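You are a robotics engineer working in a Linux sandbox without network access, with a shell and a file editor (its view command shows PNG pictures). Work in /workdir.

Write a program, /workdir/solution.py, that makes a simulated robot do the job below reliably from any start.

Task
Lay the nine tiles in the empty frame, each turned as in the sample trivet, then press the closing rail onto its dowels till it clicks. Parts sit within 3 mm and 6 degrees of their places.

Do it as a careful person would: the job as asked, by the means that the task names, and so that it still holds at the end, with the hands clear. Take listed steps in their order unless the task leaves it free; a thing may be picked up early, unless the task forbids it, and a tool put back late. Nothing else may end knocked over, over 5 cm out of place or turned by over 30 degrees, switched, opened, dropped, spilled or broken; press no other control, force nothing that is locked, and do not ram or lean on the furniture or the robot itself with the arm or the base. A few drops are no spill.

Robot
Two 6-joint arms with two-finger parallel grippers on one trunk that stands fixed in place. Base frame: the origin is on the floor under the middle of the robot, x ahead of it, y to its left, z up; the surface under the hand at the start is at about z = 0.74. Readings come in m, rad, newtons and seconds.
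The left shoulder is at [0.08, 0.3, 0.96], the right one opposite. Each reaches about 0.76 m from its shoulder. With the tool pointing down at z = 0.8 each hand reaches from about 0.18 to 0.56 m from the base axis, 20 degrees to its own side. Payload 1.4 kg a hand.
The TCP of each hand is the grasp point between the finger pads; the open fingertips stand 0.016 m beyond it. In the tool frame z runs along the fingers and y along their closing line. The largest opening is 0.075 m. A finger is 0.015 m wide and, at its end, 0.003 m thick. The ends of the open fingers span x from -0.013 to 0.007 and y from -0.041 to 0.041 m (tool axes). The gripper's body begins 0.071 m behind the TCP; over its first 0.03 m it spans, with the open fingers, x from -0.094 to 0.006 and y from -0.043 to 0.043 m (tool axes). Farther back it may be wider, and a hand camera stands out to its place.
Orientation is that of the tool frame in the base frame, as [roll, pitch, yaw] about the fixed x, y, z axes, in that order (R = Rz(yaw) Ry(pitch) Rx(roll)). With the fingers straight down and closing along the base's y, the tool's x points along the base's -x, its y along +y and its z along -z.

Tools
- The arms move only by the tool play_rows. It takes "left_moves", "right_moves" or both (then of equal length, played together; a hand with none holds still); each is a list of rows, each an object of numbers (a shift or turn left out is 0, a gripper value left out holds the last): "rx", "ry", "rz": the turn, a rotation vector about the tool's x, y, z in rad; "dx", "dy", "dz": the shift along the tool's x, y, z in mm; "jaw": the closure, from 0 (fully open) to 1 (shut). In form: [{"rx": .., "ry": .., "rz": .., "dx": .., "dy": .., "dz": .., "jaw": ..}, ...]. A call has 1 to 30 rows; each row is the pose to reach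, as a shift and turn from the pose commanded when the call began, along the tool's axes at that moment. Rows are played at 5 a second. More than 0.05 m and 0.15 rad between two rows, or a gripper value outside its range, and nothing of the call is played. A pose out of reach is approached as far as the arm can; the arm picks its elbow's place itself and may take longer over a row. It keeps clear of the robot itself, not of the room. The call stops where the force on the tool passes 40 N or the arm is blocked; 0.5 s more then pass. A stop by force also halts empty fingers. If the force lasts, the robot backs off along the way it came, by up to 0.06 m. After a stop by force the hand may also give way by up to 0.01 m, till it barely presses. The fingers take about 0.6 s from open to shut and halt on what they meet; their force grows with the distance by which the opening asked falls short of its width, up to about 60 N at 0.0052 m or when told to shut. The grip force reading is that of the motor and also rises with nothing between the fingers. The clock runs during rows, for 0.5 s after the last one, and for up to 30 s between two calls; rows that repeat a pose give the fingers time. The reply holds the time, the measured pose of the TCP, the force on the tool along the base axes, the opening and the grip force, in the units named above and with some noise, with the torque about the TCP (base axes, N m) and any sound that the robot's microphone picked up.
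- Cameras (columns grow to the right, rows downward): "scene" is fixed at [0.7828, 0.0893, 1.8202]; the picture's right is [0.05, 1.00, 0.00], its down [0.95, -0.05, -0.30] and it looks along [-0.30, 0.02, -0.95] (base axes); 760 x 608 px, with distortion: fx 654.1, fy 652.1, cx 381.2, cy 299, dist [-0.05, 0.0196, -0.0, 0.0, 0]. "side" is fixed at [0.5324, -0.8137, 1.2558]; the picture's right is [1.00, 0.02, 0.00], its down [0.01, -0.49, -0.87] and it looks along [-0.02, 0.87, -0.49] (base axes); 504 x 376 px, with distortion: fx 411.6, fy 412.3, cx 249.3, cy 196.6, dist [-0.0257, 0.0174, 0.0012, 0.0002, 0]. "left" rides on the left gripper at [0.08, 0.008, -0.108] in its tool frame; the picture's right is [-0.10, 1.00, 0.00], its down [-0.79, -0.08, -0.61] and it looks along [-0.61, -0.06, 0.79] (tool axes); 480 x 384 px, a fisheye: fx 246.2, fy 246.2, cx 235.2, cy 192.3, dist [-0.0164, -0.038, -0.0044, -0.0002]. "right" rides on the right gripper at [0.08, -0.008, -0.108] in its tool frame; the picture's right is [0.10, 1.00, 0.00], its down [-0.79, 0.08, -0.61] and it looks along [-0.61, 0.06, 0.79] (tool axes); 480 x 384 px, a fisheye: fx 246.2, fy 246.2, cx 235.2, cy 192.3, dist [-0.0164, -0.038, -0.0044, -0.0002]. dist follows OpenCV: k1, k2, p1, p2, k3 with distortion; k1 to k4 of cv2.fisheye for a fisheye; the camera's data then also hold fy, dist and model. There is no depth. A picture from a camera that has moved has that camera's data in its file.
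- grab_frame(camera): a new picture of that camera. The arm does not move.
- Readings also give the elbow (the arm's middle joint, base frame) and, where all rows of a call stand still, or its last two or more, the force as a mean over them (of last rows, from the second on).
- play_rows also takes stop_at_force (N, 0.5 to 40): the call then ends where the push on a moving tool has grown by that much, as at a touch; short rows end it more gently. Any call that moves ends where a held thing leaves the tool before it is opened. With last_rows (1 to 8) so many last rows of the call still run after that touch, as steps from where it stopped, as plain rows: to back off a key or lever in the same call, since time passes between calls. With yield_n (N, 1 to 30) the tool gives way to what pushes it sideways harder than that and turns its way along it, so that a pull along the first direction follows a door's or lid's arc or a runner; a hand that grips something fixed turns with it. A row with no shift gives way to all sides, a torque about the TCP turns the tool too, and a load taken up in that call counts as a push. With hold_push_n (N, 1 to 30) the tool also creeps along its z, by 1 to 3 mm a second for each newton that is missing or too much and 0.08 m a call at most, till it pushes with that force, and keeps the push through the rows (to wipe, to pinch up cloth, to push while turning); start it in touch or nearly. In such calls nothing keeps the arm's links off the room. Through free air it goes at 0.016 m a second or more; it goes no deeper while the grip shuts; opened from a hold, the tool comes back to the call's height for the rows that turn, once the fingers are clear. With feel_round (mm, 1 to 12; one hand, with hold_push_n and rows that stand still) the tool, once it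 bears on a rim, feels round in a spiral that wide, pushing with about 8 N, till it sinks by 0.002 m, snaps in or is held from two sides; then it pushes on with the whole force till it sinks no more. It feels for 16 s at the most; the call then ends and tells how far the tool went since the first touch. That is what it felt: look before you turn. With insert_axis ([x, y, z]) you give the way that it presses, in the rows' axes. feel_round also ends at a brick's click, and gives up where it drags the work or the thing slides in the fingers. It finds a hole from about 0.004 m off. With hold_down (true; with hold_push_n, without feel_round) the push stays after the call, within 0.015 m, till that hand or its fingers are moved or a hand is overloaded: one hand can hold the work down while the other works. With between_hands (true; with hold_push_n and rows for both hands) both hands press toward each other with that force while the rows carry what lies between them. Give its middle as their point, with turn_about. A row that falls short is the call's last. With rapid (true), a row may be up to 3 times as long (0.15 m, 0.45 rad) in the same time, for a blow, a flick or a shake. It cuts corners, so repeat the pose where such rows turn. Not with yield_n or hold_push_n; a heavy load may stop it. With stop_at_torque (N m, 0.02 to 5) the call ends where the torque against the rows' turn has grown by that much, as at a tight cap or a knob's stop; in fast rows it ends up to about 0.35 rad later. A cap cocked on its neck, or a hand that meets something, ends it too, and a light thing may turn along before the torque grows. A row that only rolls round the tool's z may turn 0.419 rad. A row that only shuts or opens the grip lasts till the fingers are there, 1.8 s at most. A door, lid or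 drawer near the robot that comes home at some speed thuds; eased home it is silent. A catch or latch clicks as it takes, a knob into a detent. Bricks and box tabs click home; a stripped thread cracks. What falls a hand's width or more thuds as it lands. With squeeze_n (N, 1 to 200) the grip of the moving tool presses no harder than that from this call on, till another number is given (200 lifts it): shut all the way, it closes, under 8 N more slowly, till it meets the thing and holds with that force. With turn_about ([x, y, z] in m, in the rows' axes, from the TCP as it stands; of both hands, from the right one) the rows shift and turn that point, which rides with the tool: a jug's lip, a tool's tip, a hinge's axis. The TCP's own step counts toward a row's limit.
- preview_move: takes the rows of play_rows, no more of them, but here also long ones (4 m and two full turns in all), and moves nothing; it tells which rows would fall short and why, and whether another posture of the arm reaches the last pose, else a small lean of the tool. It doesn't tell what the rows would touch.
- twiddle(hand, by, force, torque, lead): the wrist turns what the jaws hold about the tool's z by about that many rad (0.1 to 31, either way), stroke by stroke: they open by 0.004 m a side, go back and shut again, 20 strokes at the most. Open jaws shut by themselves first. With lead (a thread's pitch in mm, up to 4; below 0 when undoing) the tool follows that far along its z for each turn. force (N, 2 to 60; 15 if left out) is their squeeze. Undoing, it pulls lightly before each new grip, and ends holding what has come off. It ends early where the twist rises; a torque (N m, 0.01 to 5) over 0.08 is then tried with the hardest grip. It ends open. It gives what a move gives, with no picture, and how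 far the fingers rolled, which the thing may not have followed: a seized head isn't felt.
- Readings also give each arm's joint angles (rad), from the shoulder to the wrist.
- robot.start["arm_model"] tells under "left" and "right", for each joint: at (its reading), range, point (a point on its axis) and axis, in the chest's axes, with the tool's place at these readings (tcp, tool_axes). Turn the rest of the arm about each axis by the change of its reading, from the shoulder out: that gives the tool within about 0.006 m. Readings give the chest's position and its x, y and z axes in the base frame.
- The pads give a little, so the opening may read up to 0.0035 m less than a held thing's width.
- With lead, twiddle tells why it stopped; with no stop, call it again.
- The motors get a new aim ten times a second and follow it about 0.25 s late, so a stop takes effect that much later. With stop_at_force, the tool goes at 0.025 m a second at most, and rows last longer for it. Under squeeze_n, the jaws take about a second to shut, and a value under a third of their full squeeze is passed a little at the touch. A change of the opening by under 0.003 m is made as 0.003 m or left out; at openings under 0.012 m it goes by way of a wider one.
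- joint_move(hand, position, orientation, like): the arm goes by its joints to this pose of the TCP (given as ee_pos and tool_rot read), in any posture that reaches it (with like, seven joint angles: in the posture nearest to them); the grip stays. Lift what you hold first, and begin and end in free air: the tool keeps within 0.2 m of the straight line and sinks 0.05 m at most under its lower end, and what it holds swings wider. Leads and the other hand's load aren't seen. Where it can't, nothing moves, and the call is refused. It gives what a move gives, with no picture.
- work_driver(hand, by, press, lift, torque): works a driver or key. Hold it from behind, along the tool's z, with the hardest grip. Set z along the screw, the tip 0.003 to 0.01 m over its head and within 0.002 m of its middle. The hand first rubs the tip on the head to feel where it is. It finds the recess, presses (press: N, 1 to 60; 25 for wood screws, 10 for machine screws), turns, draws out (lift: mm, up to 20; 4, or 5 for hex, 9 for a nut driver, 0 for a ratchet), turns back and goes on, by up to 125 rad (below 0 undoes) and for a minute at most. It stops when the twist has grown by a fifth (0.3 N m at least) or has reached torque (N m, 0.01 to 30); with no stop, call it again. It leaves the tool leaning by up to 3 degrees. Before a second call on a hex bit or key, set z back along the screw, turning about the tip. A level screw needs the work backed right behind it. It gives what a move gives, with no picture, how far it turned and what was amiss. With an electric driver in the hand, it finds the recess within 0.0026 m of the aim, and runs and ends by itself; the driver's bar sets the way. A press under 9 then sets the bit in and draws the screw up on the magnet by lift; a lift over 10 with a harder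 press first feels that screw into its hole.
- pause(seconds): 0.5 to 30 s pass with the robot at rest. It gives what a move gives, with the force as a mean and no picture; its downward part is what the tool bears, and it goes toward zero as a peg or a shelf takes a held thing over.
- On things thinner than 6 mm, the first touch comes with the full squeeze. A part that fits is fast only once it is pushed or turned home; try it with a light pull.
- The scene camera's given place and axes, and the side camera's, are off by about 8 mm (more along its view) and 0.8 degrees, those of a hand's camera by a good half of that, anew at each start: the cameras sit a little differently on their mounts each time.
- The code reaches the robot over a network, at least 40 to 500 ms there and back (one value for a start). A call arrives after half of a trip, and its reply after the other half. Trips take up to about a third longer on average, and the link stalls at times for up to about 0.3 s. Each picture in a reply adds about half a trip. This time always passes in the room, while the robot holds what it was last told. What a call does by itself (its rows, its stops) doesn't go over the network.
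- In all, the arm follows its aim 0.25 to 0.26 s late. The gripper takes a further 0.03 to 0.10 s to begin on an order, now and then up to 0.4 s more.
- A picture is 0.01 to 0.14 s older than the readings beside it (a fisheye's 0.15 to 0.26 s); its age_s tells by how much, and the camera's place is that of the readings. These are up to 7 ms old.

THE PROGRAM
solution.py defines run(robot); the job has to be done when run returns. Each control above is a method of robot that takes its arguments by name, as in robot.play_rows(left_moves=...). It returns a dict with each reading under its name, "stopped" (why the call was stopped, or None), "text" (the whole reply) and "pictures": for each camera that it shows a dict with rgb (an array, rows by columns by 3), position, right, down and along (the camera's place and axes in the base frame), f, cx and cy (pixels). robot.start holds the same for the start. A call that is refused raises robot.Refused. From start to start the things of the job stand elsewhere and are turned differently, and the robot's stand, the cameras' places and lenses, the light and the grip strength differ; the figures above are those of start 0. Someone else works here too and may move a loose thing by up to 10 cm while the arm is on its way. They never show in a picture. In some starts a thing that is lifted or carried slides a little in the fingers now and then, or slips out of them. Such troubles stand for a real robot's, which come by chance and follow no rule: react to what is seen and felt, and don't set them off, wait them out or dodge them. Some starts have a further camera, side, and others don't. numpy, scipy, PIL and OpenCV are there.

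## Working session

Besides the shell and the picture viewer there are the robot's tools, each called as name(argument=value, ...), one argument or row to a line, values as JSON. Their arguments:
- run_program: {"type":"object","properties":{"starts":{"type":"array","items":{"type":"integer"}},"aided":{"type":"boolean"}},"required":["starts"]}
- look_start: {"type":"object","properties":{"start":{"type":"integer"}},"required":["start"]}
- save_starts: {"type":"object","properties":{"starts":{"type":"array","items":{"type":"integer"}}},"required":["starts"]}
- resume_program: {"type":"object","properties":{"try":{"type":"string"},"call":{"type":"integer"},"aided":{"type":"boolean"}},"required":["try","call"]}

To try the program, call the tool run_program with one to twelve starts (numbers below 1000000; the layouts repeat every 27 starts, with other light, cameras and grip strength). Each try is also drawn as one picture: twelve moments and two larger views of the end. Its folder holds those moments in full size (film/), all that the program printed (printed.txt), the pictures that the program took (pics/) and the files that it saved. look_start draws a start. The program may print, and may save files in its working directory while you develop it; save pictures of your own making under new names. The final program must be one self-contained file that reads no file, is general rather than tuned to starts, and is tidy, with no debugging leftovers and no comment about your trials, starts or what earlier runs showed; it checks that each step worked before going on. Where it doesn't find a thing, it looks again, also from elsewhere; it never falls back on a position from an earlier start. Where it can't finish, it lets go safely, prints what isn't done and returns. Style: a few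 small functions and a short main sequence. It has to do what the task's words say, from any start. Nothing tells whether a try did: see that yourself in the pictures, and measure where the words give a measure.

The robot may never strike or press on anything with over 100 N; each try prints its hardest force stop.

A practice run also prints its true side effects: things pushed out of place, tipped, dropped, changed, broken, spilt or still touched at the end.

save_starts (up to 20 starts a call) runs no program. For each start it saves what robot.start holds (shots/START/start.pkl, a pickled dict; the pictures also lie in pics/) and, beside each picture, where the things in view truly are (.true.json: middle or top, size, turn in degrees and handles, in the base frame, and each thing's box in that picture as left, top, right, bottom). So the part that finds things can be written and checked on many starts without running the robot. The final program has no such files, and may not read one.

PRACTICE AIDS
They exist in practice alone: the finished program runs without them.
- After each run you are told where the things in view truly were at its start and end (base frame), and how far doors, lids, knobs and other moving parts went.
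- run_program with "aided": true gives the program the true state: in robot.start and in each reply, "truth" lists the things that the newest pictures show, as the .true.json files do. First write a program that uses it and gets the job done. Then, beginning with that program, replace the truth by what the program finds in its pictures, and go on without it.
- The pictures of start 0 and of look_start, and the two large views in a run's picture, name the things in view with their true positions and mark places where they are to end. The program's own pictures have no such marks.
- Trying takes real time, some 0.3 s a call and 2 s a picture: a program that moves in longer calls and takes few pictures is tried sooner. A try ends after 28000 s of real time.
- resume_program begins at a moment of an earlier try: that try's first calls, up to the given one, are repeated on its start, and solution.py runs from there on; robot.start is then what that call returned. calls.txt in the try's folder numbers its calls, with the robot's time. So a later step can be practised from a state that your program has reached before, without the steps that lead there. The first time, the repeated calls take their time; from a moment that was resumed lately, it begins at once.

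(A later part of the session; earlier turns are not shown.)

run_program(
  starts=[84,86,87,91,94,98,100,101,102,103,105,107],
)

```text
start 84: the program ran to its end; ended at 774 s after 480 calls; force stops 0; side effects: none; picture: runs/023_start84/film.png
truly, at the start (base frame, m): green tile middle [0.348, 0.351, 0.745], turned -50.0 degrees; yellow tile middle [0.315, -0.195, 0.745], turned 127.0 degrees; blue tile middle [0.43, 0.101, 0.745], turned -22.0 degrees; yellow tile middle [0.446, -0.413, 0.745], turned 113.0 degrees; blue tile middle [0.667, -0.27, 0.745], turned -74.0 degrees; yellow tile middle [0.262, -0.054, 0.745], turned 92.0 degrees; blue tile middle [0.446, 0.304, 0.745], turned -157.0 degrees; yellow tile middle [0.31, 0.064, 0.745], turned -68.0 degrees; blue tile middle [0.519, 0.146, 0.745], turned 52.0 degrees; closing rail middle [0.466, -0.209, 0.745], turned 156.0 degrees; empty trivet frame middle [0.48, -0.05, 0.75], turned -90.0 degrees
truly, at the end (base frame, m): green tile middle [0.481, -0.051, 0.756], turned -90.0 degrees; yellow tile middle [0.481, -0.101, 0.756], turned 180.0 degrees; blue tile middle [0.531, 0.002, 0.756], turned 0.0 degrees; yellow tile middle [0.43, -0.05, 0.756], turned 90.0 degrees; blue tile middle [0.531, -0.101, 0.756], turned -90.0 degrees; yellow tile middle [0.481, 0.002, 0.756], turned 0.0 degrees; blue tile middle [0.431, -0.101, 0.756], turned 180.0 degrees; yellow tile middle [0.531, -0.05, 0.756], turned -90.0 degrees; blue tile middle [0.431, 0.002, 0.756], turned 90.0 degrees; closing rail middle [0.395, -0.049, 0.757], turned -90.0 degrees
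4  0.8  5.2] [5.4 6.3]
  742    gap asked 47.0 got 47.2 F 0.0
  744 STATE at call 467
  744    SEAT [ 0. -0.  2.  0. -0.  2.] [2. 2.]
  744 MAP frame (484.6 -55.1 750.0 y-0.4 t0.0) missing [0, 0, 0, 0] call 467
  744 STEP press_rail right frame (484.6 -55.1 750.0 y-0.4 t0.0) lean 0 -> None 
  752     p149 frame ag 0.93 [2.2 -3.2 -1.0 | -0.1 0.4 -0.3]
  752     p149 rail ag 0.83 [0.6 0.3 -0.2 | -0.9 0.7 -0.1]
  752    SEAT [0.6 0.2 0.8 0.6 0.4 2.9] [3. 1.]
  752    SEAT [ 0.   0.4  1.6  0.  -0.2  1.7] [1.7 1.7]
  752    SEAT [ 0.   0.4  1.6  0.  -0.2  1.7] [1.7 1.7]
  752    rail (-85.1 0.0 12.7 y90.2 t0.0) off 1.7
  760    TEXT 472 ['heard: snap']
  763     p150 frame ag 0.87 [-0.6 -0.8 1.4 | -0.3 -0.1 -0.0]
  763     p150 rail ag 0.50 [0.0 -0.3 -1.3 | 0.7 0.2 -0.1]
  763    SEAT [ 0.  -0.2 -0.   0.  -0.3  0.6] [0.7 0.2]
  763    SEAT [-0.  -0.   0.1 -0.  -0.3  0.6] [0.7 0.1]
  763    SEAT [-0.  -0.   0.1 -0.  -0.3  0.6] [0.7 0.1]
  763    rail (-84.9 -0.0 11.4 y90.1 t0.2) off 0.7

start 86: the program ran to its end; ended at 1000 s after 584 calls; force stops 0; side effects: none; picture: runs/023_start86/film.png
truly, at the start (base frame, m): green tile middle [0.427, 0.053, 0.745], turned -33.0 degrees; yellow tile middle [0.681, -0.244, 0.745], turned -164.0 degrees; blue tile middle [0.547, 0.166, 0.745], turned -4.0 degrees; yellow tile middle [0.694, -0.359, 0.745], turned 162.0 degrees; blue tile middle [0.564, -0.387, 0.745], turned 56.0 degrees; yellow tile middle [0.399, 0.305, 0.745], turned -172.0 degrees; blue tile middle [0.577, 0.292, 0.745], turned -7.0 degrees; yellow tile middle [0.319, 0.098, 0.745], turned -147.0 degrees; blue tile middle [0.586, 0.09, 0.745], turned -119.0 degrees; closing rail middle [0.379, -0.378, 0.745], turned 73.0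 degrees; empty trivet frame middle [0.53, -0.1, 0.75], turned -90.0 degrees
truly, at the end (base frame, m): green tile middle [0.532, -0.099, 0.756], turned 0.0 degrees; yellow tile middle [0.531, -0.152, 0.756], turned -180.0 degrees; blue tile middle [0.582, -0.151, 0.756], turned -90.0 degrees; yellow tile middle [0.482, -0.101, 0.756], turned 90.0 degrees; blue tile middle [0.582, -0.049, 0.756], turned 0.0 degrees; yellow tile middle [0.532, -0.049, 0.756], turned 0.0 degrees; blue tile middle [0.481, -0.049, 0.756], turned 90.0 degrees; yellow tile middle [0.582, -0.1, 0.756], turned -90.0 degrees; blue tile middle [0.481, -0.151, 0.756], turned -180.0 degrees; closing rail middle [0.445, -0.1, 0.757], turned 90.0 degrees
0.6  5.1] [5.3 6.5]
  967    gap asked 47.0 got 47.0 F 0.0
  969 STATE at call 570
  969    SEAT [-0.  0.  2. -0.  0.  2.] [2. 2.]
  969 MAP frame (521.6 -95.6 750.0 y0.1 t0.0) missing [0, 0, 0, 0] call 570
  969 STEP press_rail right frame (521.6 -95.6 750.0 y0.1 t0.0) lean 0 -> None 
  978     p165 frame ag 0.92 [2.0 -1.9 -0.6 | 0.5 0.4 -0.2]
  978     p165 rail ag 0.81 [-0.2 0.0 -0.4 | 0.7 0.0 -0.1]
  978    SEAT [-0.2 -0.1  1.5 -0.2  0.2  1.6] [1.6 1.5]
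  978    SEAT [-0.  -0.2  1.2 -0.   0.3  1.8] [1.8 1.2]
  978    SEAT [-0.  -0.2  1.2 -0.   0.3  1.8] [1.8 1.2]
  978    rail (-85.0 -0.0 12.5 y89.8 t0.2) off 1.8
  987    TEXT 576 ['heard: snap']
  989     p166 frame ag 0.86 [0.0 -0.1 0.6 | -0.2 -0.1 0.0]
  989     p166 rail ag 0.49 [0.2 0.0 -1.2 | -0.6 0.0 0.1]
  989    SEAT [ 0.2 -0.1 -0.1  0.2  0.2  0.6] [0.6 0.2]
  989    SEAT [-0.  -0.1  0.3 -0.   0.   0.4] [0.4 0.3]
  989    SEAT [-0.  -0.1  0.3 -0.   0.   0.4] [0.4 0.3]
  989    rail (-85.0 -0.0 11.3 y90.0 t0.0) off 0.4

start 87: the program ran to its end; ended at 809 s after 483 calls; force stops 0; side effects: none; picture: runs/023_start87/film.png
truly, at the start (base frame, m): green tile middle [0.435, 0.292, 0.745], turned -1.0 degrees; yellow tile middle [0.466, -0.404, 0.745], turned 6.0 degrees; blue tile middle [0.471, 0.165, 0.745], turned -167.0 degrees; yellow tile middle [0.295, -0.179, 0.745], turned 145.0 degrees; blue tile middle [0.633, -0.352, 0.745], turned -35.0 degrees; yellow tile middle [0.312, 0.042, 0.745], turned -54.0 degrees; blue tile middle [0.461, 0.094, 0.745], turned -177.0 degrees; yellow tile middle [0.269, 0.252, 0.745], turned 19.0 degrees; blue tile middle [0.631, 0.186, 0.745], turned -67.0 degrees; closing rail middle [0.471, -0.276, 0.745], turned -158.0 degrees; empty trivet frame middle [0.48, -0.05, 0.75], turned -90.0 degrees; sample trivet middle [0.764, -0.05, 0.868], turned -90.0 degrees
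truly, at the end (base frame, m): green tile middle [0.482, -0.051, 0.756], turned 0.0 degrees; yellow tile middle [0.482, 0.0, 0.756], turned 0.0 degrees; blue tile middle [0.431, -0.102, 0.756], turned 180.0 degrees; yellow tile middle [0.482, -0.102, 0.756], turned 180.0 degrees; blue tile middle [0.532, 0.0, 0.756], turned -1.0 degrees; yellow tile middle [0.532, -0.051, 0.756], turned -90.0 degrees; blue tile middle [0.532, -0.103, 0.756], turned -90.0 degrees; yellow tile middle [0.432, -0.05, 0.756], turned 90.0 degrees; blue tile middle [0.431, 0.0, 0.756], turned 90.0 degrees; closing rail middle [0.396, -0.051, 0.757], turned -90.0 degrees
0.4  7.1] [7.1 6.3]
  778    gap asked 47.0 got 47.0 F 0.1
  779 STATE at call 470
  779    SEAT [0. 0. 2. 0. 0. 2.] [2. 2.]
  779 MAP frame (464.8 -52.7 750.0 y-1.2 t0.0) missing [0, 0, 0, 0] call 470
  779 STEP press_rail right frame (464.8 -52.7 750.0 y-1.2 t0.0) lean 0 -> None 
  788     p152 frame ag 0.90 [3.2 -4.4 -0.4 | -0.2 -0.1 -0.3]
  788     p152 rail ag 0.84 [-0.2 0.2 -0.1 | -0.7 0.1 0.0]
  788    SEAT [-0.2  0.2  1.7 -0.2  0.1  2.1] [2.1 1.7]
  788    SEAT [-0.  -0.   1.4 -0.   0.   2.1] [2.1 1.4]
  788    SEAT [-0.  -0.   1.4 -0.   0.   2.1] [2.1 1.4]
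  788    rail (-85.0 -0.0 12.7 y90.0 t0.2) off 2.1
  796    TEXT 475 ['heard: snap']
  798     p153 frame ag 0.87 [-1.3 1.4 1.6 | -0.3 -0.1 0.1]
  798     p153 rail ag 0.47 [-0.6 -0.4 -1.9 | 0.3 -0.7 0.4]
  798    SEAT [-0.6  0.2  0.4 -0.6 -1.  -0.8] [1.4 0.8]
  798    SEAT [-0.  -0.3 -0.2 -0.  -0.3  0.3] [0.4 0.4]
  798    SEAT [-0.  -0.3 -0.2 -0.  -0.3  0.3] [0.4 0.4]
  798    rail (-84.7 -0.0 11.0 y90.0 t0.2) off 0.4

start 91: the program ran to its end; ended at 1146 s after 533 calls; force stops 0; side effects: none; picture: runs/023_start91/film.png
truly, at the start (base frame, m): green tile middle [0.417, 0.207, 0.745], turned 86.0 degrees; yellow tile middle [0.379, -0.384, 0.745], turned -170.0 degrees; blue tile middle [0.654, 0.054, 0.745], turned 115.0 degrees; yellow tile middle [0.634, -0.345, 0.745], turned -22.0 degrees; blue tile middle [0.491, -0.385, 0.745], turned -163.0 degrees; yellow tile middle [0.576, 0.179, 0.745], turned 113.0 degrees; blue tile middle [0.635, -0.11, 0.745], turned -95.0 degrees; yellow tile middle [0.283, 0.033, 0.745], turned 104.0 degrees; blue tile middle [0.454, 0.026, 0.745], turned -148.0 degrees; closing rail middle [0.402, -0.291, 0.745], turned 165.0 degrees; empty trivet frame middle [0.48, -0.15, 0.75], turned -90.0 degrees
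truly, at the end (base frame, m): green tile middle [0.482, -0.151, 0.756], turned 90.0 degrees; yellow tile middle [0.532, -0.15, 0.756], turned -90.0 degrees; blue tile middle [0.43, -0.099, 0.756], turned 90.0 degrees; yellow tile middle [0.481, -0.201, 0.756], turned 180.0 degrees; blue tile middle [0.43, -0.201, 0.756], turned 180.0 degrees; yellow tile middle [0.432, -0.149, 0.756], turned 90.0 degrees; blue tile middle [0.531, -0.202, 0.756], turned -90.0 degrees; yellow tile middle [0.482, -0.099, 0.756], turned 0.0 degrees; blue tile middle [0.532, -0.099, 0.756], turned 0.0 degrees; closing rail middle [0.395, -0.15, 0.757], turned 90.0 degrees
. ] [4.1 4.1]
 1109    gap asked 47.0 got 46.7 F 0.1
 1111 STATE at call 519
 1111    SEAT [ 0. -0.  2.  0. -0.  2.] [2. 2.]
 1111 MAP frame (491.2 -144.8 750.0 y-0.3 t0.0) missing [0, 0, 0, 0] call 519
 1111 STEP press_rail right frame (491.2 -144.8 750.0 y-0.3 t0.0) lean 0 -> None 
 1121     p162 frame ag 0.92 [2.8 1.3 0.4 | -0.5 -0.6 -0.0]
 1121     p162 rail ag 0.74 [-0.3 0.1 -0.6 | 0.3 -0.3 0.2]
 1121    SEAT [-0.3  0.3  1.8 -0.3 -0.2  1. ] [1.  1.8]
 1121    SEAT [-0.   0.1  1.2 -0.   0.   1.4] [1.4 1.2]
 1121    SEAT [-0.   0.1  1.2 -0.   0.   1.4] [1.4 1.2]
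 1121    rail (-85.1 -0.0 12.3 y90.0 t0.0) off 1.4
 1130    TEXT 525 ['heard: snap']
 1133     p163 frame ag 0.90 [-0.1 0.2 0.4 | -0.0 0.0 -0.1]
 1133     p163 rail ag 0.46 [-0.1 -0.5 -1.4 | 0.7 -0.0 0.1]
 1133    SEAT [-0.1 -0.2 -0.1 -0.1 -0.6 -0. ] [0.6 0.2]
 1133    SEAT [-0.   0.  -0.1  0.  -0.4  0.1] [0.5 0.1]
 1133    SEAT [-0.   0.  -0.1  0.  -0.4  0.1] [0.5 0.1]
 1133    rail (-84.8 -0.0 11.0 y90.2 t0.1) off 0.5

start 94: the program ran to its end; ended at 814 s after 515 calls; force stops 0; side effects: none; picture: runs/023_start94/film.png
truly, at the start (base frame, m): green tile middle [0.523, 0.106, 0.745], turned 33.0 degrees; yellow tile middle [0.548, -0.222, 0.745], turned 162.0 degrees; blue tile middle [0.646, 0.215, 0.745], turned 150.0 degrees; yellow tile middle [0.325, -0.204, 0.745], turned 39.0 degrees; blue tile middle [0.604, -0.332, 0.745], turned -21.0 degrees; yellow tile middle [0.391, 0.113, 0.745], turned -15.0 degrees; blue tile middle [0.336, -0.104, 0.745], turned -170.0 degrees; yellow tile middle [0.417, 0.264, 0.745], turned -95.0 degrees; blue tile middle [0.549, 0.349, 0.745], turned 77.0 degrees; closing rail middle [0.308, -0.361, 0.745], turned 49.0 degrees; empty trivet frame middle [0.48, -0.05, 0.75], turned -90.0 degrees
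truly, at the end (base frame, m): green tile middle [0.482, -0.05, 0.756], turned 0.0 degrees; yellow tile middle [0.482, -0.101, 0.756], turned -180.0 degrees; blue tile middle [0.432, -0.101, 0.756], turned -180.0 degrees; yellow tile middle [0.482, 0.001, 0.756], turned 0.0 degrees; blue tile middle [0.532, 0.001, 0.756], turned 0.0 degrees; yellow tile middle [0.532, -0.05, 0.756], turned -90.0 degrees; blue tile middle [0.532, -0.101, 0.756], turned -90.0 degrees; yellow tile middle [0.432, -0.051, 0.756], turned 90.0 degrees; blue tile middle [0.432, 0.001, 0.756], turned 90.0 degrees; closing rail middle [0.396, -0.05, 0.757], turned 90.0 degrees
-0.2  0.5  5. ] [5.1 8.1]
  782    gap asked 47.0 got 46.9 F 0.1
  784 STATE at call 502
  784    SEAT [-0. -0.  2. -0. -0.  2.] [2. 2.]
  784 MAP frame (468.1 -42.0 750.0 y-0.1 t0.0) missing [0, 0, 0, 0] call 502
  784 STEP press_rail right frame (468.1 -42.0 750.0 y-0.1 t0.0) lean 0 -> None 
  792     p154 frame ag 0.94 [1.4 -2.0 -0.7 | 0.5 0.4 -0.0]
  792     p154 rail ag 0.70 [0.4 0.1 -0.4 | 0.2 0.1 0.0]
  792    SEAT [0.4 0.1 1.4 0.4 0.1 1.8] [1.8 1.5]
  792    SEAT [ 0.   0.4  1.9  0.  -0.2  1.1] [1.1 2. ]
  792    SEAT [ 0.   0.4  1.9  0.  -0.2  1.1] [1.1 2. ]
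  792    rail (-85.1 0.0 12.5 y90.2 t0.3) off 2.0
  800    TEXT 507 ['heard: snap']
  802     p155 frame ag 0.91 [-0.8 1.4 1.1 | -0.0 -0.0 0.3]
  802     p155 rail ag 0.49 [0.1 -0.2 -1.4 | -0.2 0.4 -0.1]
  802    SEAT [ 0.2  0.1 -0.1  0.2 -0.2  0.3] [0.4 0.2]
  802    SEAT [ 0.   0.2  0.2  0.  -0.2  0.1] [0.3 0.3]
  802    SEAT [ 0.   0.2  0.2  0.  -0.2  0.1] [0.3 0.3]
  802    rail (-85.0 0.0 11.2 y90.1 t0.0) off 0.3

start 98: the program ran to its end; ended at 1026 s after 594 calls; force stops 0; side effects: none; picture: runs/023_start98/film.png
truly, at the start (base frame, m): green tile middle [0.402, 0.199, 0.745], turned 125.0 degrees; yellow tile middle [0.432, -0.189, 0.745], turned -21.0 degrees; blue tile middle [0.501, 0.15, 0.745], turned 81.0 degrees; yellow tile middle [0.628, -0.161, 0.745], turned 52.0 degrees; blue tile middle [0.453, -0.35, 0.745], turned 97.0 degrees; yellow tile middle [0.703, 0.245, 0.745], turned -44.0 degrees; blue tile middle [0.308, 0.007, 0.745], turned 97.0 degrees; yellow tile middle [0.587, 0.289, 0.745], turned 142.0 degrees; blue tile middle [0.449, 0.319, 0.745], turned 63.0 degrees; closing rail middle [0.665, -0.303, 0.745], turned -128.0 degrees; empty trivet frame middle [0.48, 0.0, 0.75], turned -90.0 degrees
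truly, at the end (base frame, m): green tile middle [0.482, -0.001, 0.756], turned 90.0 degrees; yellow tile middle [0.532, -0.001, 0.756], turned -90.0 degrees; blue tile middle [0.532, 0.051, 0.756], turned 0.0 degrees; yellow tile middle [0.482, 0.051, 0.756], turned 0.0 degrees; blue tile middle [0.432, -0.051, 0.756], turned 180.0 degrees; yellow tile middle [0.431, 0.001, 0.756], turned 88.0 degrees; blue tile middle [0.532, -0.052, 0.756], turned -90.0 degrees; yellow tile middle [0.482, -0.051, 0.756], turned 180.0 degrees; blue tile middle [0.432, 0.052, 0.756], turned 90.0 degrees; closing rail middle [0.396, 0.0, 0.757], turned -90.0 degrees
1  0.7  7.2] [7.2 5.3]
  986    gap asked 47.0 got 47.2 F 0.0
  988 STATE at call 578
  988    SEAT [-0. -0.  2. -0. -0.  2.] [2. 2.]
  988 MAP frame (482.1 12.0 750.0 y-0.8 t0.0) missing [0, 0, 0, 0] call 578
  988 STEP press_rail left frame (482.1 12.0 750.0 y-0.8 t0.0) lean 0 -> None 
 1004     p181 frame ag 0.89 [0.8 1.1 -0.2 | -0.2 0.1 0.2]
 1004     p181 rail ag 0.76 [-0.7 0.4 -0.3 | -2.5 -0.8 0.1]
 1004    SEAT [-0.8  0.5  2.9 -0.7  0.3  0.6] [1. 3.]
 1004    SEAT [ 0.  -0.4  1.4  0.   0.2  1.4] [1.4 1.4]
 1004    SEAT [ 0.  -0.4  1.4  0.   0.2  1.4] [1.4 1.4]
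 1004    rail (-84.9 0.0 12.4 y89.8 t0.0) off 1.4
 1012    TEXT 585 ['heard: snap']
 1014     p182 frame ag 0.87 [-1.7 -1.0 1.3 | 0.1 0.1 -0.2]
 1014     p182 rail ag 0.57 [-1.1 1.3 2.1 | -0.2 0.9 -0.4]
 1014    SEAT [-1.1  0.3  2.2 -1.1  2.   4.8] [5.3 2.5]
 1014    SEAT [-0.  -0.5  0.1 -0.   0.  -0. ] [0.  0.6]
 1014    SEAT [-0.  -0.5  0.1 -0.   0.  -0. ] [0.  0.6]
 1014    rail (-84.7 -0.0 11.1 y89.8 t0.1) off 0.6

start 100: the program ran to its end; ended at 1249 s after 611 calls; force stops 0; side effects: none; picture: runs/023_start100/film.png
truly, at the start (base frame, m): green tile middle [0.344, 0.197, 0.745], turned -20.0 degrees; yellow tile middle [0.745, -0.374, 0.745], turned 61.0 degrees; blue tile middle [0.56, 0.116, 0.745], turned -164.0 degrees; yellow tile middle [0.552, -0.285, 0.745], turned -64.0 degrees; blue tile middle [0.56, -0.377, 0.745], turned 56.0 degrees; yellow tile middle [0.334, 0.313, 0.745], turned 67.0 degrees; blue tile middle [0.766, 0.157, 0.745], turned -145.0 degrees; yellow tile middle [0.366, 0.027, 0.745], turned -84.0 degrees; blue tile middle [0.466, 0.159, 0.745], turned 112.0 degrees; closing rail middle [0.475, -0.398, 0.745], turned -84.0 degrees; empty trivet frame middle [0.53, -0.05, 0.75], turned -90.0 degrees
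truly, at the end (base frame, m): green tile middle [0.532, -0.05, 0.756], turned -90.0 degrees; yellow tile middle [0.482, -0.051, 0.756], turned 90.0 degrees; blue tile middle [0.48, -0.102, 0.756], turned 180.0 degrees; yellow tile middle [0.532, 0.001, 0.756], turned 0.0 degrees; blue tile middle [0.582, 0.0, 0.756], turned 0.0 degrees; yellow tile middle [0.531, -0.102, 0.756], turned 180.0 degrees; blue tile middle [0.482, 0.001, 0.756], turned 90.0 degrees; yellow tile middle [0.582, -0.051, 0.756], turned -90.0 degrees; blue tile middle [0.582, -0.102, 0.756], turned -90.0 degrees; closing rail middle [0.446, -0.05, 0.757], turned 89.0 degrees
 0.2]
 1209     p170 rail ag 0.71 [-1.4 0.1 -0.4 | 0.6 -1.1 0.5]
 1209    SEAT [-1.4  0.7  3.  -1.4 -0.7 -0.2] [1.5 3.4]
 1209    SEAT [-0.  -0.1  1.1 -0.   0.4  1.9] [1.9 1.1]
 1209    SEAT [-0.  -0.1  1.1 -0.   0.4  1.9] [1.9 1.1]
 1209    rail (-85.1 -0.0 12.5 y89.9 t0.3) off 1.9
 1224     p171 frame ag 0.85 [0.1 -0.5 -0.7 | -0.1 0.1 -0.1]
 1224     p171 rail ag 0.65 [-0.6 0.2 0.5 | 0.7 -0.3 -0.0]
 1224    SEAT [-0.6  0.1  1.9 -0.6  0.6  2. ] [2.2 2. ]
 1224    SEAT [-0.  -0.2  0.9 -0.   0.5  1.7] [1.7 1. ]
 1224    SEAT [-0.  -0.2  0.9 -0.   0.5  1.7] [1.7 1. ]
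 1224    rail (-85.1 -0.0 12.3 y89.8 t0.2) off 1.7
 1233    TEXT 603 ['heard: snap']
 1236     p172 frame ag 0.85 [0.4 -0.1 0.6 | -0.0 -0.2 0.1]
 1236     p172 rail ag 0.46 [-0.0 -0.4 -1.3 | 0.2 -0.4 -0.0]
 1236    SEAT [-0.  -0.6  0.2 -0.   0.2 -0.2] [0.3 0.7]
 1236    SEAT [ 0.  -0.4  0.3  0.  -0.1  0. ] [0.1 0.5]
 1236    SEAT [ 0.  -0.4  0.3  0.  -0.1  0. ] [0.1 0.5]
 1236    rail (-84.8 0.0 11.1 y89.9 t0.1) off 0.5

start 101: the program ran to its end; ended at 978 s after 628 calls; force stops 0; side effects: none; picture: runs/023_start101/film.png
truly, at the start (base frame, m): green tile middle [0.632, 0.172, 0.745], turned -121.0 degrees; yellow tile middle [0.3, -0.038, 0.745], turned 23.0 degrees; blue tile middle [0.54, 0.3, 0.745], turned -135.0 degrees; yellow tile middle [0.333, -0.137, 0.745], turned 141.0 degrees; blue tile middle [0.436, -0.149, 0.745], turned 137.0 degrees; yellow tile middle [0.326, 0.196, 0.745], turned 73.0 degrees; blue tile middle [0.552, 0.401, 0.745], turned -159.0 degrees; yellow tile middle [0.394, 0.297, 0.745], turned 89.0 degrees; blue tile middle [0.407, 0.204, 0.745], turned -108.0 degrees; closing rail middle [0.569, -0.193, 0.745], turned -89.0 degrees; empty trivet frame middle [0.48, 0.05, 0.75], turned -90.0 degrees
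truly, at the end (base frame, m): green tile middle [0.485, 0.051, 0.756], turned -90.0 degrees; yellow tile middle [0.535, 0.051, 0.756], turned -90.0 degrees; blue tile middle [0.534, 0.0, 0.756], turned -90.0 degrees; yellow tile middle [0.484, 0.0, 0.756], turned 180.0 degrees; blue tile middle [0.434, 0.0, 0.756], turned 180.0 degrees; yellow tile middle [0.484, 0.102, 0.756], turned 0.0 degrees; blue tile middle [0.434, 0.102, 0.756], turned 90.0 degrees; yellow tile middle [0.435, 0.052, 0.756], turned 90.0 degrees; blue tile middle [0.535, 0.102, 0.756], turned 0.0 degrees; closing rail middle [0.399, 0.051, 0.757], turned -90.0 degrees
.  0.7 4.5] [4.5 4.3]
  939    gap asked 47.0 got 46.8 F 0.1
  941 STATE at call 613
  941    SEAT [-0.  0.  2. -0.  0.  2.] [2. 2.]
  941 MAP frame (476.6 57.5 750.0 y-0.5 t0.0) missing [0, 0, 0, 0] call 613
  941 STEP press_rail left frame (476.6 57.5 750.0 y-0.5 t0.0) lean 0 -> None 
  956     p194 frame ag 0.93 [1.9 0.3 -0.1 | -0.0 0.1 -0.6]
  956     p194 rail ag 0.80 [0.7 0.3 -0.4 | -1.1 1.0 -0.3]
  956    SEAT [ 0.7 -0.2  0.2  0.7  0.7  3.1] [3.2 0.7]
  956    SEAT [ 0.   0.2  1.2  0.  -0.1  1.6] [1.6 1.2]
  956    SEAT [ 0.   0.2  1.2  0.  -0.1  1.6] [1.6 1.2]
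  956    rail (-85.0 0.0 12.4 y90.1 t0.1) off 1.6
  964    TEXT 620 ['heard: snap']
  967     p195 frame ag 0.91 [0.2 0.7 1.3 | 0.1 -0.1 0.2]
  967     p195 rail ag 0.53 [-0.4 -0.5 -1.3 | 0.2 -0.5 0.0]
  967    SEAT [-0.4 -0.2  0.6 -0.4 -0.7 -0.4] [0.9 0.7]
  967    SEAT [-0.  -0.5 -0.  -0.  -0.3  0.2] [0.4 0.5]
  967    SEAT [-0.  -0.5 -0.  -0.  -0.3  0.2] [0.4 0.5]
  967    rail (-84.6 -0.0 11.1 y89.9 t0.1) off 0.5

start 102: the program ran to its end; ended at 1082 s after 547 calls; force stops 0; side effects: none; picture: runs/023_start102/film.png
truly, at the start (base frame, m): green tile middle [0.524, 0.457, 0.745], turned 101.0 degrees; yellow tile middle [0.474, -0.101, 0.745], turned 3.0 degrees; blue tile middle [0.328, 0.265, 0.745], turned -110.0 degrees; yellow tile middle [0.367, -0.159, 0.745], turned 12.0 degrees; blue tile middle [0.529, -0.289, 0.745], turned 130.0 degrees; yellow tile middle [0.495, 0.302, 0.745], turned 134.0 degrees; blue tile middle [0.728, 0.277, 0.745], turned 11.0 degrees; yellow tile middle [0.46, 0.198, 0.745], turned 135.0 degrees; blue tile middle [0.353, 0.46, 0.745], turned -178.0 degrees; closing rail middle [0.68, -0.173, 0.745], turned -41.0 degrees; empty trivet frame middle [0.48, 0.05, 0.75], turned -90.0 degrees
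truly, at the end (base frame, m): green tile middle [0.482, 0.05, 0.756], turned 90.0 degrees; yellow tile middle [0.532, 0.05, 0.756], turned -90.0 degrees; blue tile middle [0.532, -0.001, 0.756], turned -90.0 degrees; yellow tile middle [0.482, 0.101, 0.756], turned 0.0 degrees; blue tile middle [0.532, 0.101, 0.756], turned 0.0 degrees; yellow tile middle [0.432, 0.05, 0.756], turned 90.0 degrees; blue tile middle [0.431, 0.101, 0.756], turned 90.0 degrees; yellow tile middle [0.482, -0.001, 0.756], turned 180.0 degrees; blue tile middle [0.432, -0.001, 0.756], turned 180.0 degrees; closing rail middle [0.396, 0.05, 0.757], turned 90.0 degrees
 6.4] [6.5 5.9]
 1038    gap asked 47.0 got 47.0 F 0.0
 1040 STATE at call 532
 1040    SEAT [ 0. -0.  2.  0. -0.  2.] [2. 2.]
 1040 MAP frame (490.9 44.2 750.0 y-0.2 t0.0) missing [0, 0, 0, 0] call 532
 1040 STEP press_rail left frame (490.9 44.2 750.0 y-0.2 t0.0) lean 0 -> None 
 1057     p163 frame ag 0.91 [-0.6 -0.1 -0.4 | -0.1 0.1 -0.4]
 1057     p163 rail ag 0.83 [-0.5 0.0 -0.6 | 0.4 -0.4 0.1]
 1057    SEAT [-0.5  0.1  2.  -0.5 -0.1  0.9] [1.  2.1]
 1057    SEAT [-0.  -0.1  1.2 -0.   0.3  1.6] [1.6 1.2]
 1057    SEAT [-0.  -0.1  1.2 -0.   0.3  1.6] [1.6 1.2]
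 1057    rail (-85.1 -0.0 12.4 y89.9 t0.1) off 1.6
 1066    TEXT 539 ['heard: snap']
 1069     p164 frame ag 0.90 [-0.8 -1.2 1.5 | 0.1 -0.1 -0.2]
 1069     p164 rail ag 0.51 [-0.5 -0.2 -1.3 | 0.4 -0.5 0.1]
 1069    SEAT [-0.5 -0.1  0.6 -0.5 -0.1 -0.4] [0.6 0.8]
 1069    SEAT [-0.  -0.3 -0.  -0.   0.2  0.2] [0.3 0.3]
 1069    SEAT [-0.  -0.3 -0.  -0.   0.2  0.2] [0.3 0.3]
 1069    rail (-84.9 -0.0 11.1 y89.8 t0.1) off 0.3

start 103: the program ran to its end; ended at 853 s after 499 calls; force stops 0; side effects: none; picture: runs/023_start103/film.png
truly, at the start (base frame, m): green tile middle [0.491, 0.279, 0.745], turned 157.0 degrees; yellow tile middle [0.478, -0.15, 0.745], turned 100.0 degrees; blue tile middle [0.494, 0.394, 0.745], turned -129.0 degrees; yellow tile middle [0.649, -0.139, 0.745], turned -135.0 degrees; blue tile middle [0.632, -0.267, 0.745], turned 39.0 degrees; yellow tile middle [0.259, 0.271, 0.745], turned 174.0 degrees; blue tile middle [0.596, 0.235, 0.745], turned 12.0 degrees; yellow tile middle [0.3, 0.137, 0.745], turned 171.0 degrees; blue tile middle [0.396, 0.427, 0.745], turned -47.0 degrees; closing rail middle [0.301, -0.261, 0.745], turned 52.0 degrees; empty trivet frame middle [0.48, 0.05, 0.75], turned -90.0 degrees
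truly, at the end (base frame, m): green tile middle [0.482, 0.049, 0.756], turned 179.0 degrees; yellow tile middle [0.481, -0.001, 0.756], turned 180.0 degrees; blue tile middle [0.531, -0.001, 0.756], turned -90.0 degrees; yellow tile middle [0.431, 0.051, 0.756], turned 89.0 degrees; blue tile middle [0.432, 0.102, 0.756], turned 90.0 degrees; yellow tile middle [0.482, 0.102, 0.756], turned 0.0 degrees; blue tile middle [0.532, 0.101, 0.756], turned 0.0 degrees; yellow tile middle [0.532, 0.049, 0.756], turned -91.0 degrees; blue tile middle [0.431, -0.001, 0.756], turned 180.0 degrees; closing rail middle [0.396, 0.051, 0.757], turned 90.0 degrees
8 -0.9  0.4  8.3] [8.3 7.8]
  813    gap asked 47.0 got 46.9 F 0.1
  815 STATE at call 484
  815    SEAT [0. 0. 2. 0. 0. 2.] [2. 2.]
  815 MAP frame (487.6 67.9 750.0 y-0.6 t0.0) missing [0, 0, 0, 0] call 484
  815 STEP press_rail left frame (487.6 67.9 750.0 y-0.6 t0.0) lean 0 -> None 
  830     p150 frame ag 0.90 [-0.6 0.4 -0.7 | 0.0 0.0 -0.1]
  830     p150 rail ag 0.79 [-0.7 0.2 -0.2 | 0.1 -0.9 0.4]
  830    SEAT [-0.7  0.8  3.1 -0.7 -0.4  0.4] [0.9 3.3]
  830    SEAT [-0.   0.2  1.7  0.  -0.   1.2] [1.2 1.7]
  830    SEAT [-0.   0.2  1.7  0.  -0.   1.2] [1.2 1.7]
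  830    rail (-85.1 0.0 12.5 y90.1 t0.2) off 1.7
  839    TEXT 491 ['heard: snap']
  841     p151 frame ag 0.87 [0.5 0.4 0.9 | 0.0 -0.1 0.0]
  841     p151 rail ag 0.53 [-1.2 -0.2 -1.1 | 0.9 -1.0 0.4]
  841    SEAT [-1.2  0.6  2.1 -1.1 -0.8 -1.4] [2.  2.5]
  841    SEAT [-0.  -0.   0.3 -0.  -0.   0.2] [0.2 0.3]
  841    SEAT [-0.  -0.   0.3 -0.  -0.   0.2] [0.2 0.3]
  841    rail (-85.0 -0.0 11.2 y90.0 t0.0) off 0.3

start 105: the program ran to its end; ended at 878 s after 531 calls; force stops 0; side effects: none; picture: runs/023_start105/film.png
truly, at the start (base frame, m): green tile middle [0.517, 0.118, 0.745], turned -66.0 degrees; yellow tile middle [0.399, -0.314, 0.745], turned 166.0 degrees; blue tile middle [0.449, 0.273, 0.745], turned -43.0 degrees; yellow tile middle [0.66, -0.241, 0.745], turned -1.0 degrees; blue tile middle [0.611, -0.334, 0.745], turned 107.0 degrees; yellow tile middle [0.646, 0.175, 0.745], turned 108.0 degrees; blue tile middle [0.332, 0.13, 0.745], turned 1.0 degrees; yellow tile middle [0.548, 0.235, 0.745], turned -141.0 degrees; blue tile middle [0.436, 0.14, 0.745], turned -14.0 degrees; closing rail middle [0.498, -0.209, 0.745], turned -23.0 degrees; empty trivet frame middle [0.48, -0.05, 0.75], turned -90.0 degrees
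truly, at the end (base frame, m): green tile middle [0.482, -0.052, 0.756], turned -90.0 degrees; yellow tile middle [0.482, -0.102, 0.756], turned 180.0 degrees; blue tile middle [0.432, -0.102, 0.756], turned 180.0 degrees; yellow tile middle [0.482, 0.001, 0.756], turned 0.0 degrees; blue tile middle [0.432, 0.001, 0.756], turned 90.0 degrees; yellow tile middle [0.432, -0.051, 0.756], turned 90.0 degrees; blue tile middle [0.532, -0.102, 0.756], turned -90.0 degrees; yellow tile middle [0.532, -0.049, 0.756], turned -90.0 degrees; blue tile middle [0.532, 0.001, 0.756], turned 0.0 degrees; closing rail middle [0.396, -0.05, 0.757], turned 90.0 degrees
0.4  0.5  5.3] [5.3 4.9]
  846    gap asked 47.0 got 47.0 F 0.0
  848 STATE at call 518
  848    SEAT [0. 0. 2. 0. 0. 2.] [2. 2.]
  848 MAP frame (470.1 -43.8 750.0 y0.3 t0.0) missing [0, 0, 0, 0] call 518
  848 STEP press_rail right frame (470.1 -43.8 750.0 y0.3 t0.0) lean 0 -> None 
  856     p157 frame ag 0.93 [2.1 -2.2 -0.4 | 0.4 -0.2 0.0]
  856     p157 rail ag 0.65 [0.4 -0.1 -0.2 | 1.5 0.2 0.1]
  856    SEAT [ 0.4  0.   1.5  0.4 -0.2  2.2] [2.2 1.5]
  856    SEAT [ 0.   0.2  1.6  0.  -0.4  1.4] [1.4 1.6]
  856    SEAT [ 0.   0.2  1.6  0.  -0.4  1.4] [1.4 1.6]
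  856    rail (-84.9 0.0 12.5 y90.2 t0.1) off 1.6
  864    TEXT 523 ['heard: snap']
  867     p158 frame ag 0.90 [0.2 -1.2 1.4 | -0.2 -0.0 -0.1]
  867     p158 rail ag 0.48 [-0.2 -0.1 -1.2 | -0.3 0.0 0.1]
  867    SEAT [-0.2  0.2  0.3 -0.2 -0.6  0.1] [0.7 0.4]
  867    SEAT [-0.   0.1  0.1 -0.  -0.5  0.5] [0.7 0.2]
  867    SEAT [-0.   0.1  0.1 -0.  -0.5  0.5] [0.7 0.2]
  867    rail (-84.8 -0.0 11.3 y90.2 t0.1) off 0.7

start 107: the program ran to its end; ended at 843 s after 490 calls; force stops 0; side effects: none; picture: runs/023_start107/film.png
truly, at the start (base frame, m): green tile middle [0.32, 0.078, 0.745], turned 177.0 degrees; yellow tile middle [0.554, -0.459, 0.745], turned 141.0 degrees; blue tile middle [0.517, -0.285, 0.745], turned 113.0 degrees; yellow tile middle [0.607, -0.303, 0.745], turned 15.0 degrees; blue tile middle [0.393, -0.461, 0.745], turned 150.0 degrees; yellow tile middle [0.498, 0.287, 0.745], turned 26.0 degrees; blue tile middle [0.485, 0.068, 0.745], turned 154.0 degrees; yellow tile middle [0.406, 0.276, 0.745], turned -79.0 degrees; blue tile middle [0.652, 0.075, 0.745], turned 175.0 degrees; closing rail middle [0.302, -0.317, 0.745], turned -105.0 degrees; empty trivet frame middle [0.48, -0.1, 0.75], turned -90.0 degrees
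truly, at the end (base frame, m): green tile middle [0.482, -0.101, 0.756], turned 90.0 degrees; yellow tile middle [0.481, -0.153, 0.756], turned 180.0 degrees; blue tile middle [0.431, -0.153, 0.756], turned 180.0 degrees; yellow tile middle [0.482, -0.05, 0.756], turned 0.0 degrees; blue tile middle [0.531, -0.152, 0.756], turned -90.0 degrees; yellow tile middle [0.43, -0.101, 0.756], turned 90.0 degrees; blue tile middle [0.532, -0.05, 0.756], turned 0.0 degrees; yellow tile middle [0.532, -0.1, 0.756], turned -90.0 degrees; blue tile middle [0.431, -0.05, 0.756], turned 90.0 degrees; closing rail middle [0.396, -0.102, 0.757], turned -90.0 degrees
4  6.4] [6.4 6.6]
  811    gap asked 47.0 got 47.1 F 0.0
  812 STATE at call 477
  812    SEAT [-0.  0.  2. -0.  0.  2.] [2. 2.]
  812 MAP frame (490.9 -98.6 750.0 y0.5 t0.0) missing [0, 0, 0, 0] call 477
  812 STEP press_rail right frame (490.9 -98.6 750.0 y0.5 t0.0) lean 0 -> None 
  821     p148 frame ag 0.91 [1.9 -2.1 -0.7 | 0.2 0.3 0.1]
  821     p148 rail ag 0.77 [0.3 0.1 -0.4 | -0.4 0.6 -0.3]
  821    SEAT [ 0.3 -0.3  0.7  0.3  0.6  2.4] [2.5 0.8]
  821    SEAT [-0.  -0.1  1.2 -0.   0.2  1.8] [1.8 1.2]
  821    SEAT [-0.  -0.1  1.2 -0.   0.2  1.8] [1.8 1.2]
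  821    rail (-85.0 -0.0 12.5 y89.9 t0.2) off 1.8
  829    TEXT 482 ['heard: snap']
  832     p149 frame ag 0.86 [-1.6 1.4 0.8 | -0.1 0.0 -0.0]
  832     p149 rail ag 0.44 [-0.6 -0.0 -1.3 | -0.4 -0.4 0.1]
  832    SEAT [-0.6 -0.   0.5 -0.6  0.1 -0.2] [0.6 0.8]
  832    SEAT [-0.  -0.2 -0.2 -0.   0.3  0.8] [0.9 0.3]
  832    SEAT [-0.  -0.2 -0.2 -0.   0.3  0.8] [0.9 0.3]
  832    rail (-85.1 -0.0 11.3 y89.8 t0.3) off 0.9
```

```bash
cd /workdir; for d in runs/023_*; do echo "== $d"; grep -E "Trying|Not done|Stopping|TEXT" $d/printed.txt | cut -c1-200; grep -E "STEP" $d/printed.txt | awk '{print $3}' | sort | uniq -c | tr '\n' ' '; echo; done
```

```text
== runs/023_start100
 1233    TEXT 603 ['heard: snap']
      5 drag       9 lay_tile       1 press_rail       4 push_home       3 put_down       1 set_rail       3 spread_row 
== runs/023_start101
  521    TEXT 349 ['stopped in row 6 (right hand): the held thing left the tool; the commanded pose is now the measured one']
Trying again: the right arm stopped: stopped in row 6 (right hand): the held thing left the tool; the commanded pose is now the measured one.
  655    TEXT 424 ['stopped in row 13 (left hand): the held thing left the tool; the commanded pose is now the measured one']
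Trying again: the left arm stopped: stopped in row 13 (left hand): the held thing left the tool; the commanded pose is now the measured one.
  964    TEXT 620 ['heard: snap']
      1 drag      11 lay_tile       1 press_rail       6 push_home       1 set_rail       3 spread_row 
== runs/023_start102
 1066    TEXT 539 ['heard: snap']
      2 drag       9 lay_tile       1 press_rail       5 push_home       2 put_down       1 set_rail       3 spread_row 
== runs/023_start103
  839    TEXT 491 ['heard: snap']
      9 lay_tile       1 press_rail       4 push_home       2 put_down       1 set_rail       3 spread_row 
== runs/023_start105
Trying again: the blue tile does not lie where it was.
  864    TEXT 523 ['heard: snap']
     10 lay_tile       1 press_rail       4 push_home       1 put_down       1 set_rail       3 spread_row 
== runs/023_start107
  829    TEXT 482 ['heard: snap']
      9 lay_tile       1 press_rail       3 push_home       2 put_down       1 set_rail       3 spread_row 
== runs/023_start84
  760    TEXT 472 ['heard: snap']
      9 lay_tile       1 press_rail       3 push_home       1 set_rail       3 spread_row 
== runs/023_start86
  987    TEXT 576 ['heard: snap']
      1 drag       9 lay_tile       1 press_rail       4 push_home       6 put_down       1 set_rail       3 spread_row 
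== runs/023_start87
  796    TEXT 475 ['heard: snap']
      9 lay_tile       1 press_rail       4 push_home       2 put_down       1 set_rail       3 spread_row 
== runs/023_start91
  616    TEXT 284 ['stopped in row 6 (right hand): the held thing left the tool; the commanded pose is now the measured one']
Trying again: the right arm stopped: stopped in row 6 (right hand): the held thing left the tool; the commanded pose is now the measured one.
 1031    TEXT 478 ['stopped in row 6 (right hand): the held thing left the tool; the commanded pose is now the measured one']
Trying again: the right arm stopped: stopped in row 6 (right hand): the held thing left the tool; the commanded pose is now the measured one.
 1130    TEXT 525 ['heard: snap']
      1 drag      10 lay_tile       1 press_rail       3 push_home       3 put_down       2 set_rail       3 spread_row 
== runs/023_start94
  800    TEXT 507 ['heard: snap']
      9 lay_tile       1 press_rail       4 push_home       2 put_down       1 set_rail       4 spread_row 
== runs/023_start98
Trying again: the blue tile does not lie where it was.
 1012    TEXT 585 ['heard: snap']
      1 drag      10 lay_tile       1 press_rail       6 push_home       3 put_down       1 set_rail       4 spread_row 
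```

View /workdir/runs/023_start100/film.png

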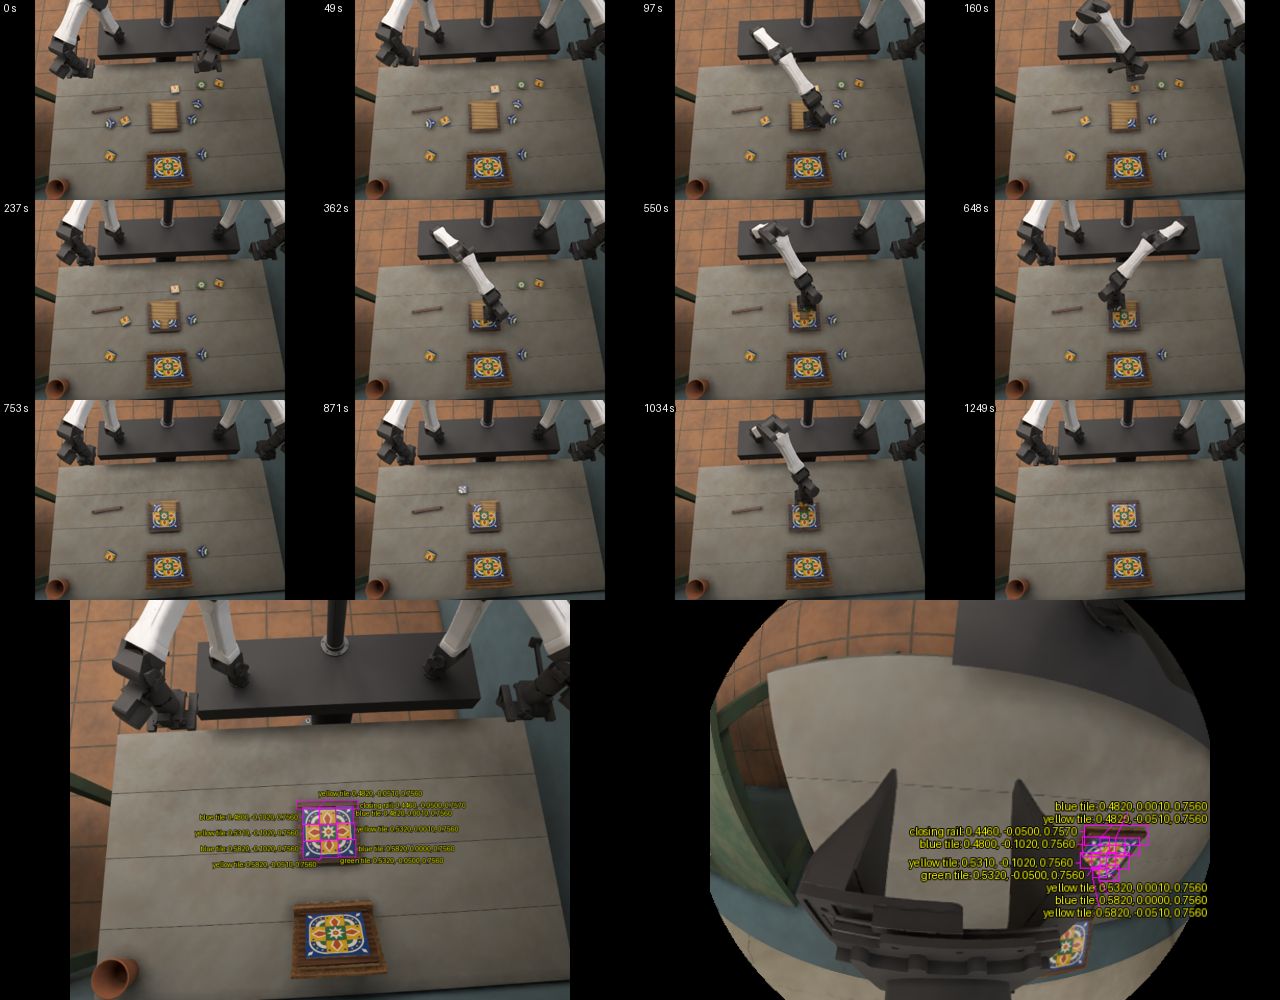

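```bash
cd /workdir; for d in runs/023_*; do echo "== $d"; awk '/STEP set_rail/{f=1} f' $d/printed.txt | grep -E "STEP|grip |SEAT" | awk '/STEP press/{exit} {print}' | awk '/SEAT/{s++} /grip/{g=$0; if(!first){first=$0}} END{print "pecks",s-1; print first; print g}'; done
```

```text
== runs/023_start100
pecks 3
 1125    grip (-3.5 -0.3 -6.6 y-4.5 t178.6) gap 16.4 F 26.0
 1180    grip (3.2 -0.2 -3.2 y-2.6 t177.1) gap 16.4 F 26.3
== runs/023_start101
pecks 4
  891    grip (2.5 0.2 -7.1 y-177.3 t160.8) gap 16.1 F 28.1
  937    grip (1.3 0.4 -1.0 y179.5 t160.8) gap 15.8 F 29.1
== runs/023_start102
pecks 3
  986    grip (-5.7 -0.1 -5.4 y-0.6 t170.1) gap 16.0 F 29.8
 1036    grip (-1.6 0.0 -3.5 y11.4 t170.1) gap 16.0 F 29.8
== runs/023_start103
pecks 2
  769    grip (0.5 -0.0 -0.7 y1.0 t170.9) gap 15.9 F 28.3
  811    grip (1.5 -0.1 -0.3 y-0.4 t171.3) gap 15.9 F 28.4
== runs/023_start105
pecks 1
  819    grip (-1.5 0.2 -6.4 y-25.9 t177.8) gap 16.0 F 31.4
  844    grip (1.5 -0.1 -2.8 y-47.2 t179.5) gap 16.0 F 30.4
== runs/023_start107
pecks 2
  782    grip (-5.5 -0.0 -3.0 y145.1 t179.2) gap 16.1 F 29.1
  809    grip (1.1 -0.2 -2.7 y51.2 t177.1) gap 16.1 F 29.5
== runs/023_start84
pecks 5
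  646    grip (-6.0 -0.2 -4.2 y-152.6 t179.1) gap 16.0 F 29.2
  740    grip (0.8 -0.2 -2.9 y154.8 t177.7) gap 16.0 F 27.2
== runs/023_start86
pecks 2
  947    grip (-4.8 -0.0 -4.6 y-178.3 t179.6) gap 16.2 F 26.1
  966    grip (2.1 -0.2 -3.7 y-11.6 t176.2) gap 16.2 F 26.9
== runs/023_start87
pecks 2
  741    grip (-5.1 -0.2 -4.3 y-3.6 t179.6) gap 16.2 F 25.7
  776    grip (3.7 -0.2 -3.6 y-138.0 t178.7) gap 16.2 F 26.5
== runs/023_start91
pecks 1
 1079    grip (-4.9 -0.1 -5.5 y-153.5 t179.2) gap 16.2 F 25.9
 1106    grip (-0.6 0.1 -1.7 y-63.7 t178.6) gap 16.0 F 27.3
== runs/023_start94
pecks 2
  748    grip (-0.1 0.1 -5.0 y-30.8 t177.8) gap 16.1 F 30.2
  781    grip (0.7 -0.2 -3.3 y-18.6 t176.4) gap 16.1 F 30.8
== runs/023_start98
pecks 3
  957    grip (-4.3 -0.2 -4.8 y-55.1 t179.4) gap 16.2 F 27.6
  984    grip (2.0 -0.3 -3.5 y-64.2 t178.0) gap 16.2 F 27.9
```

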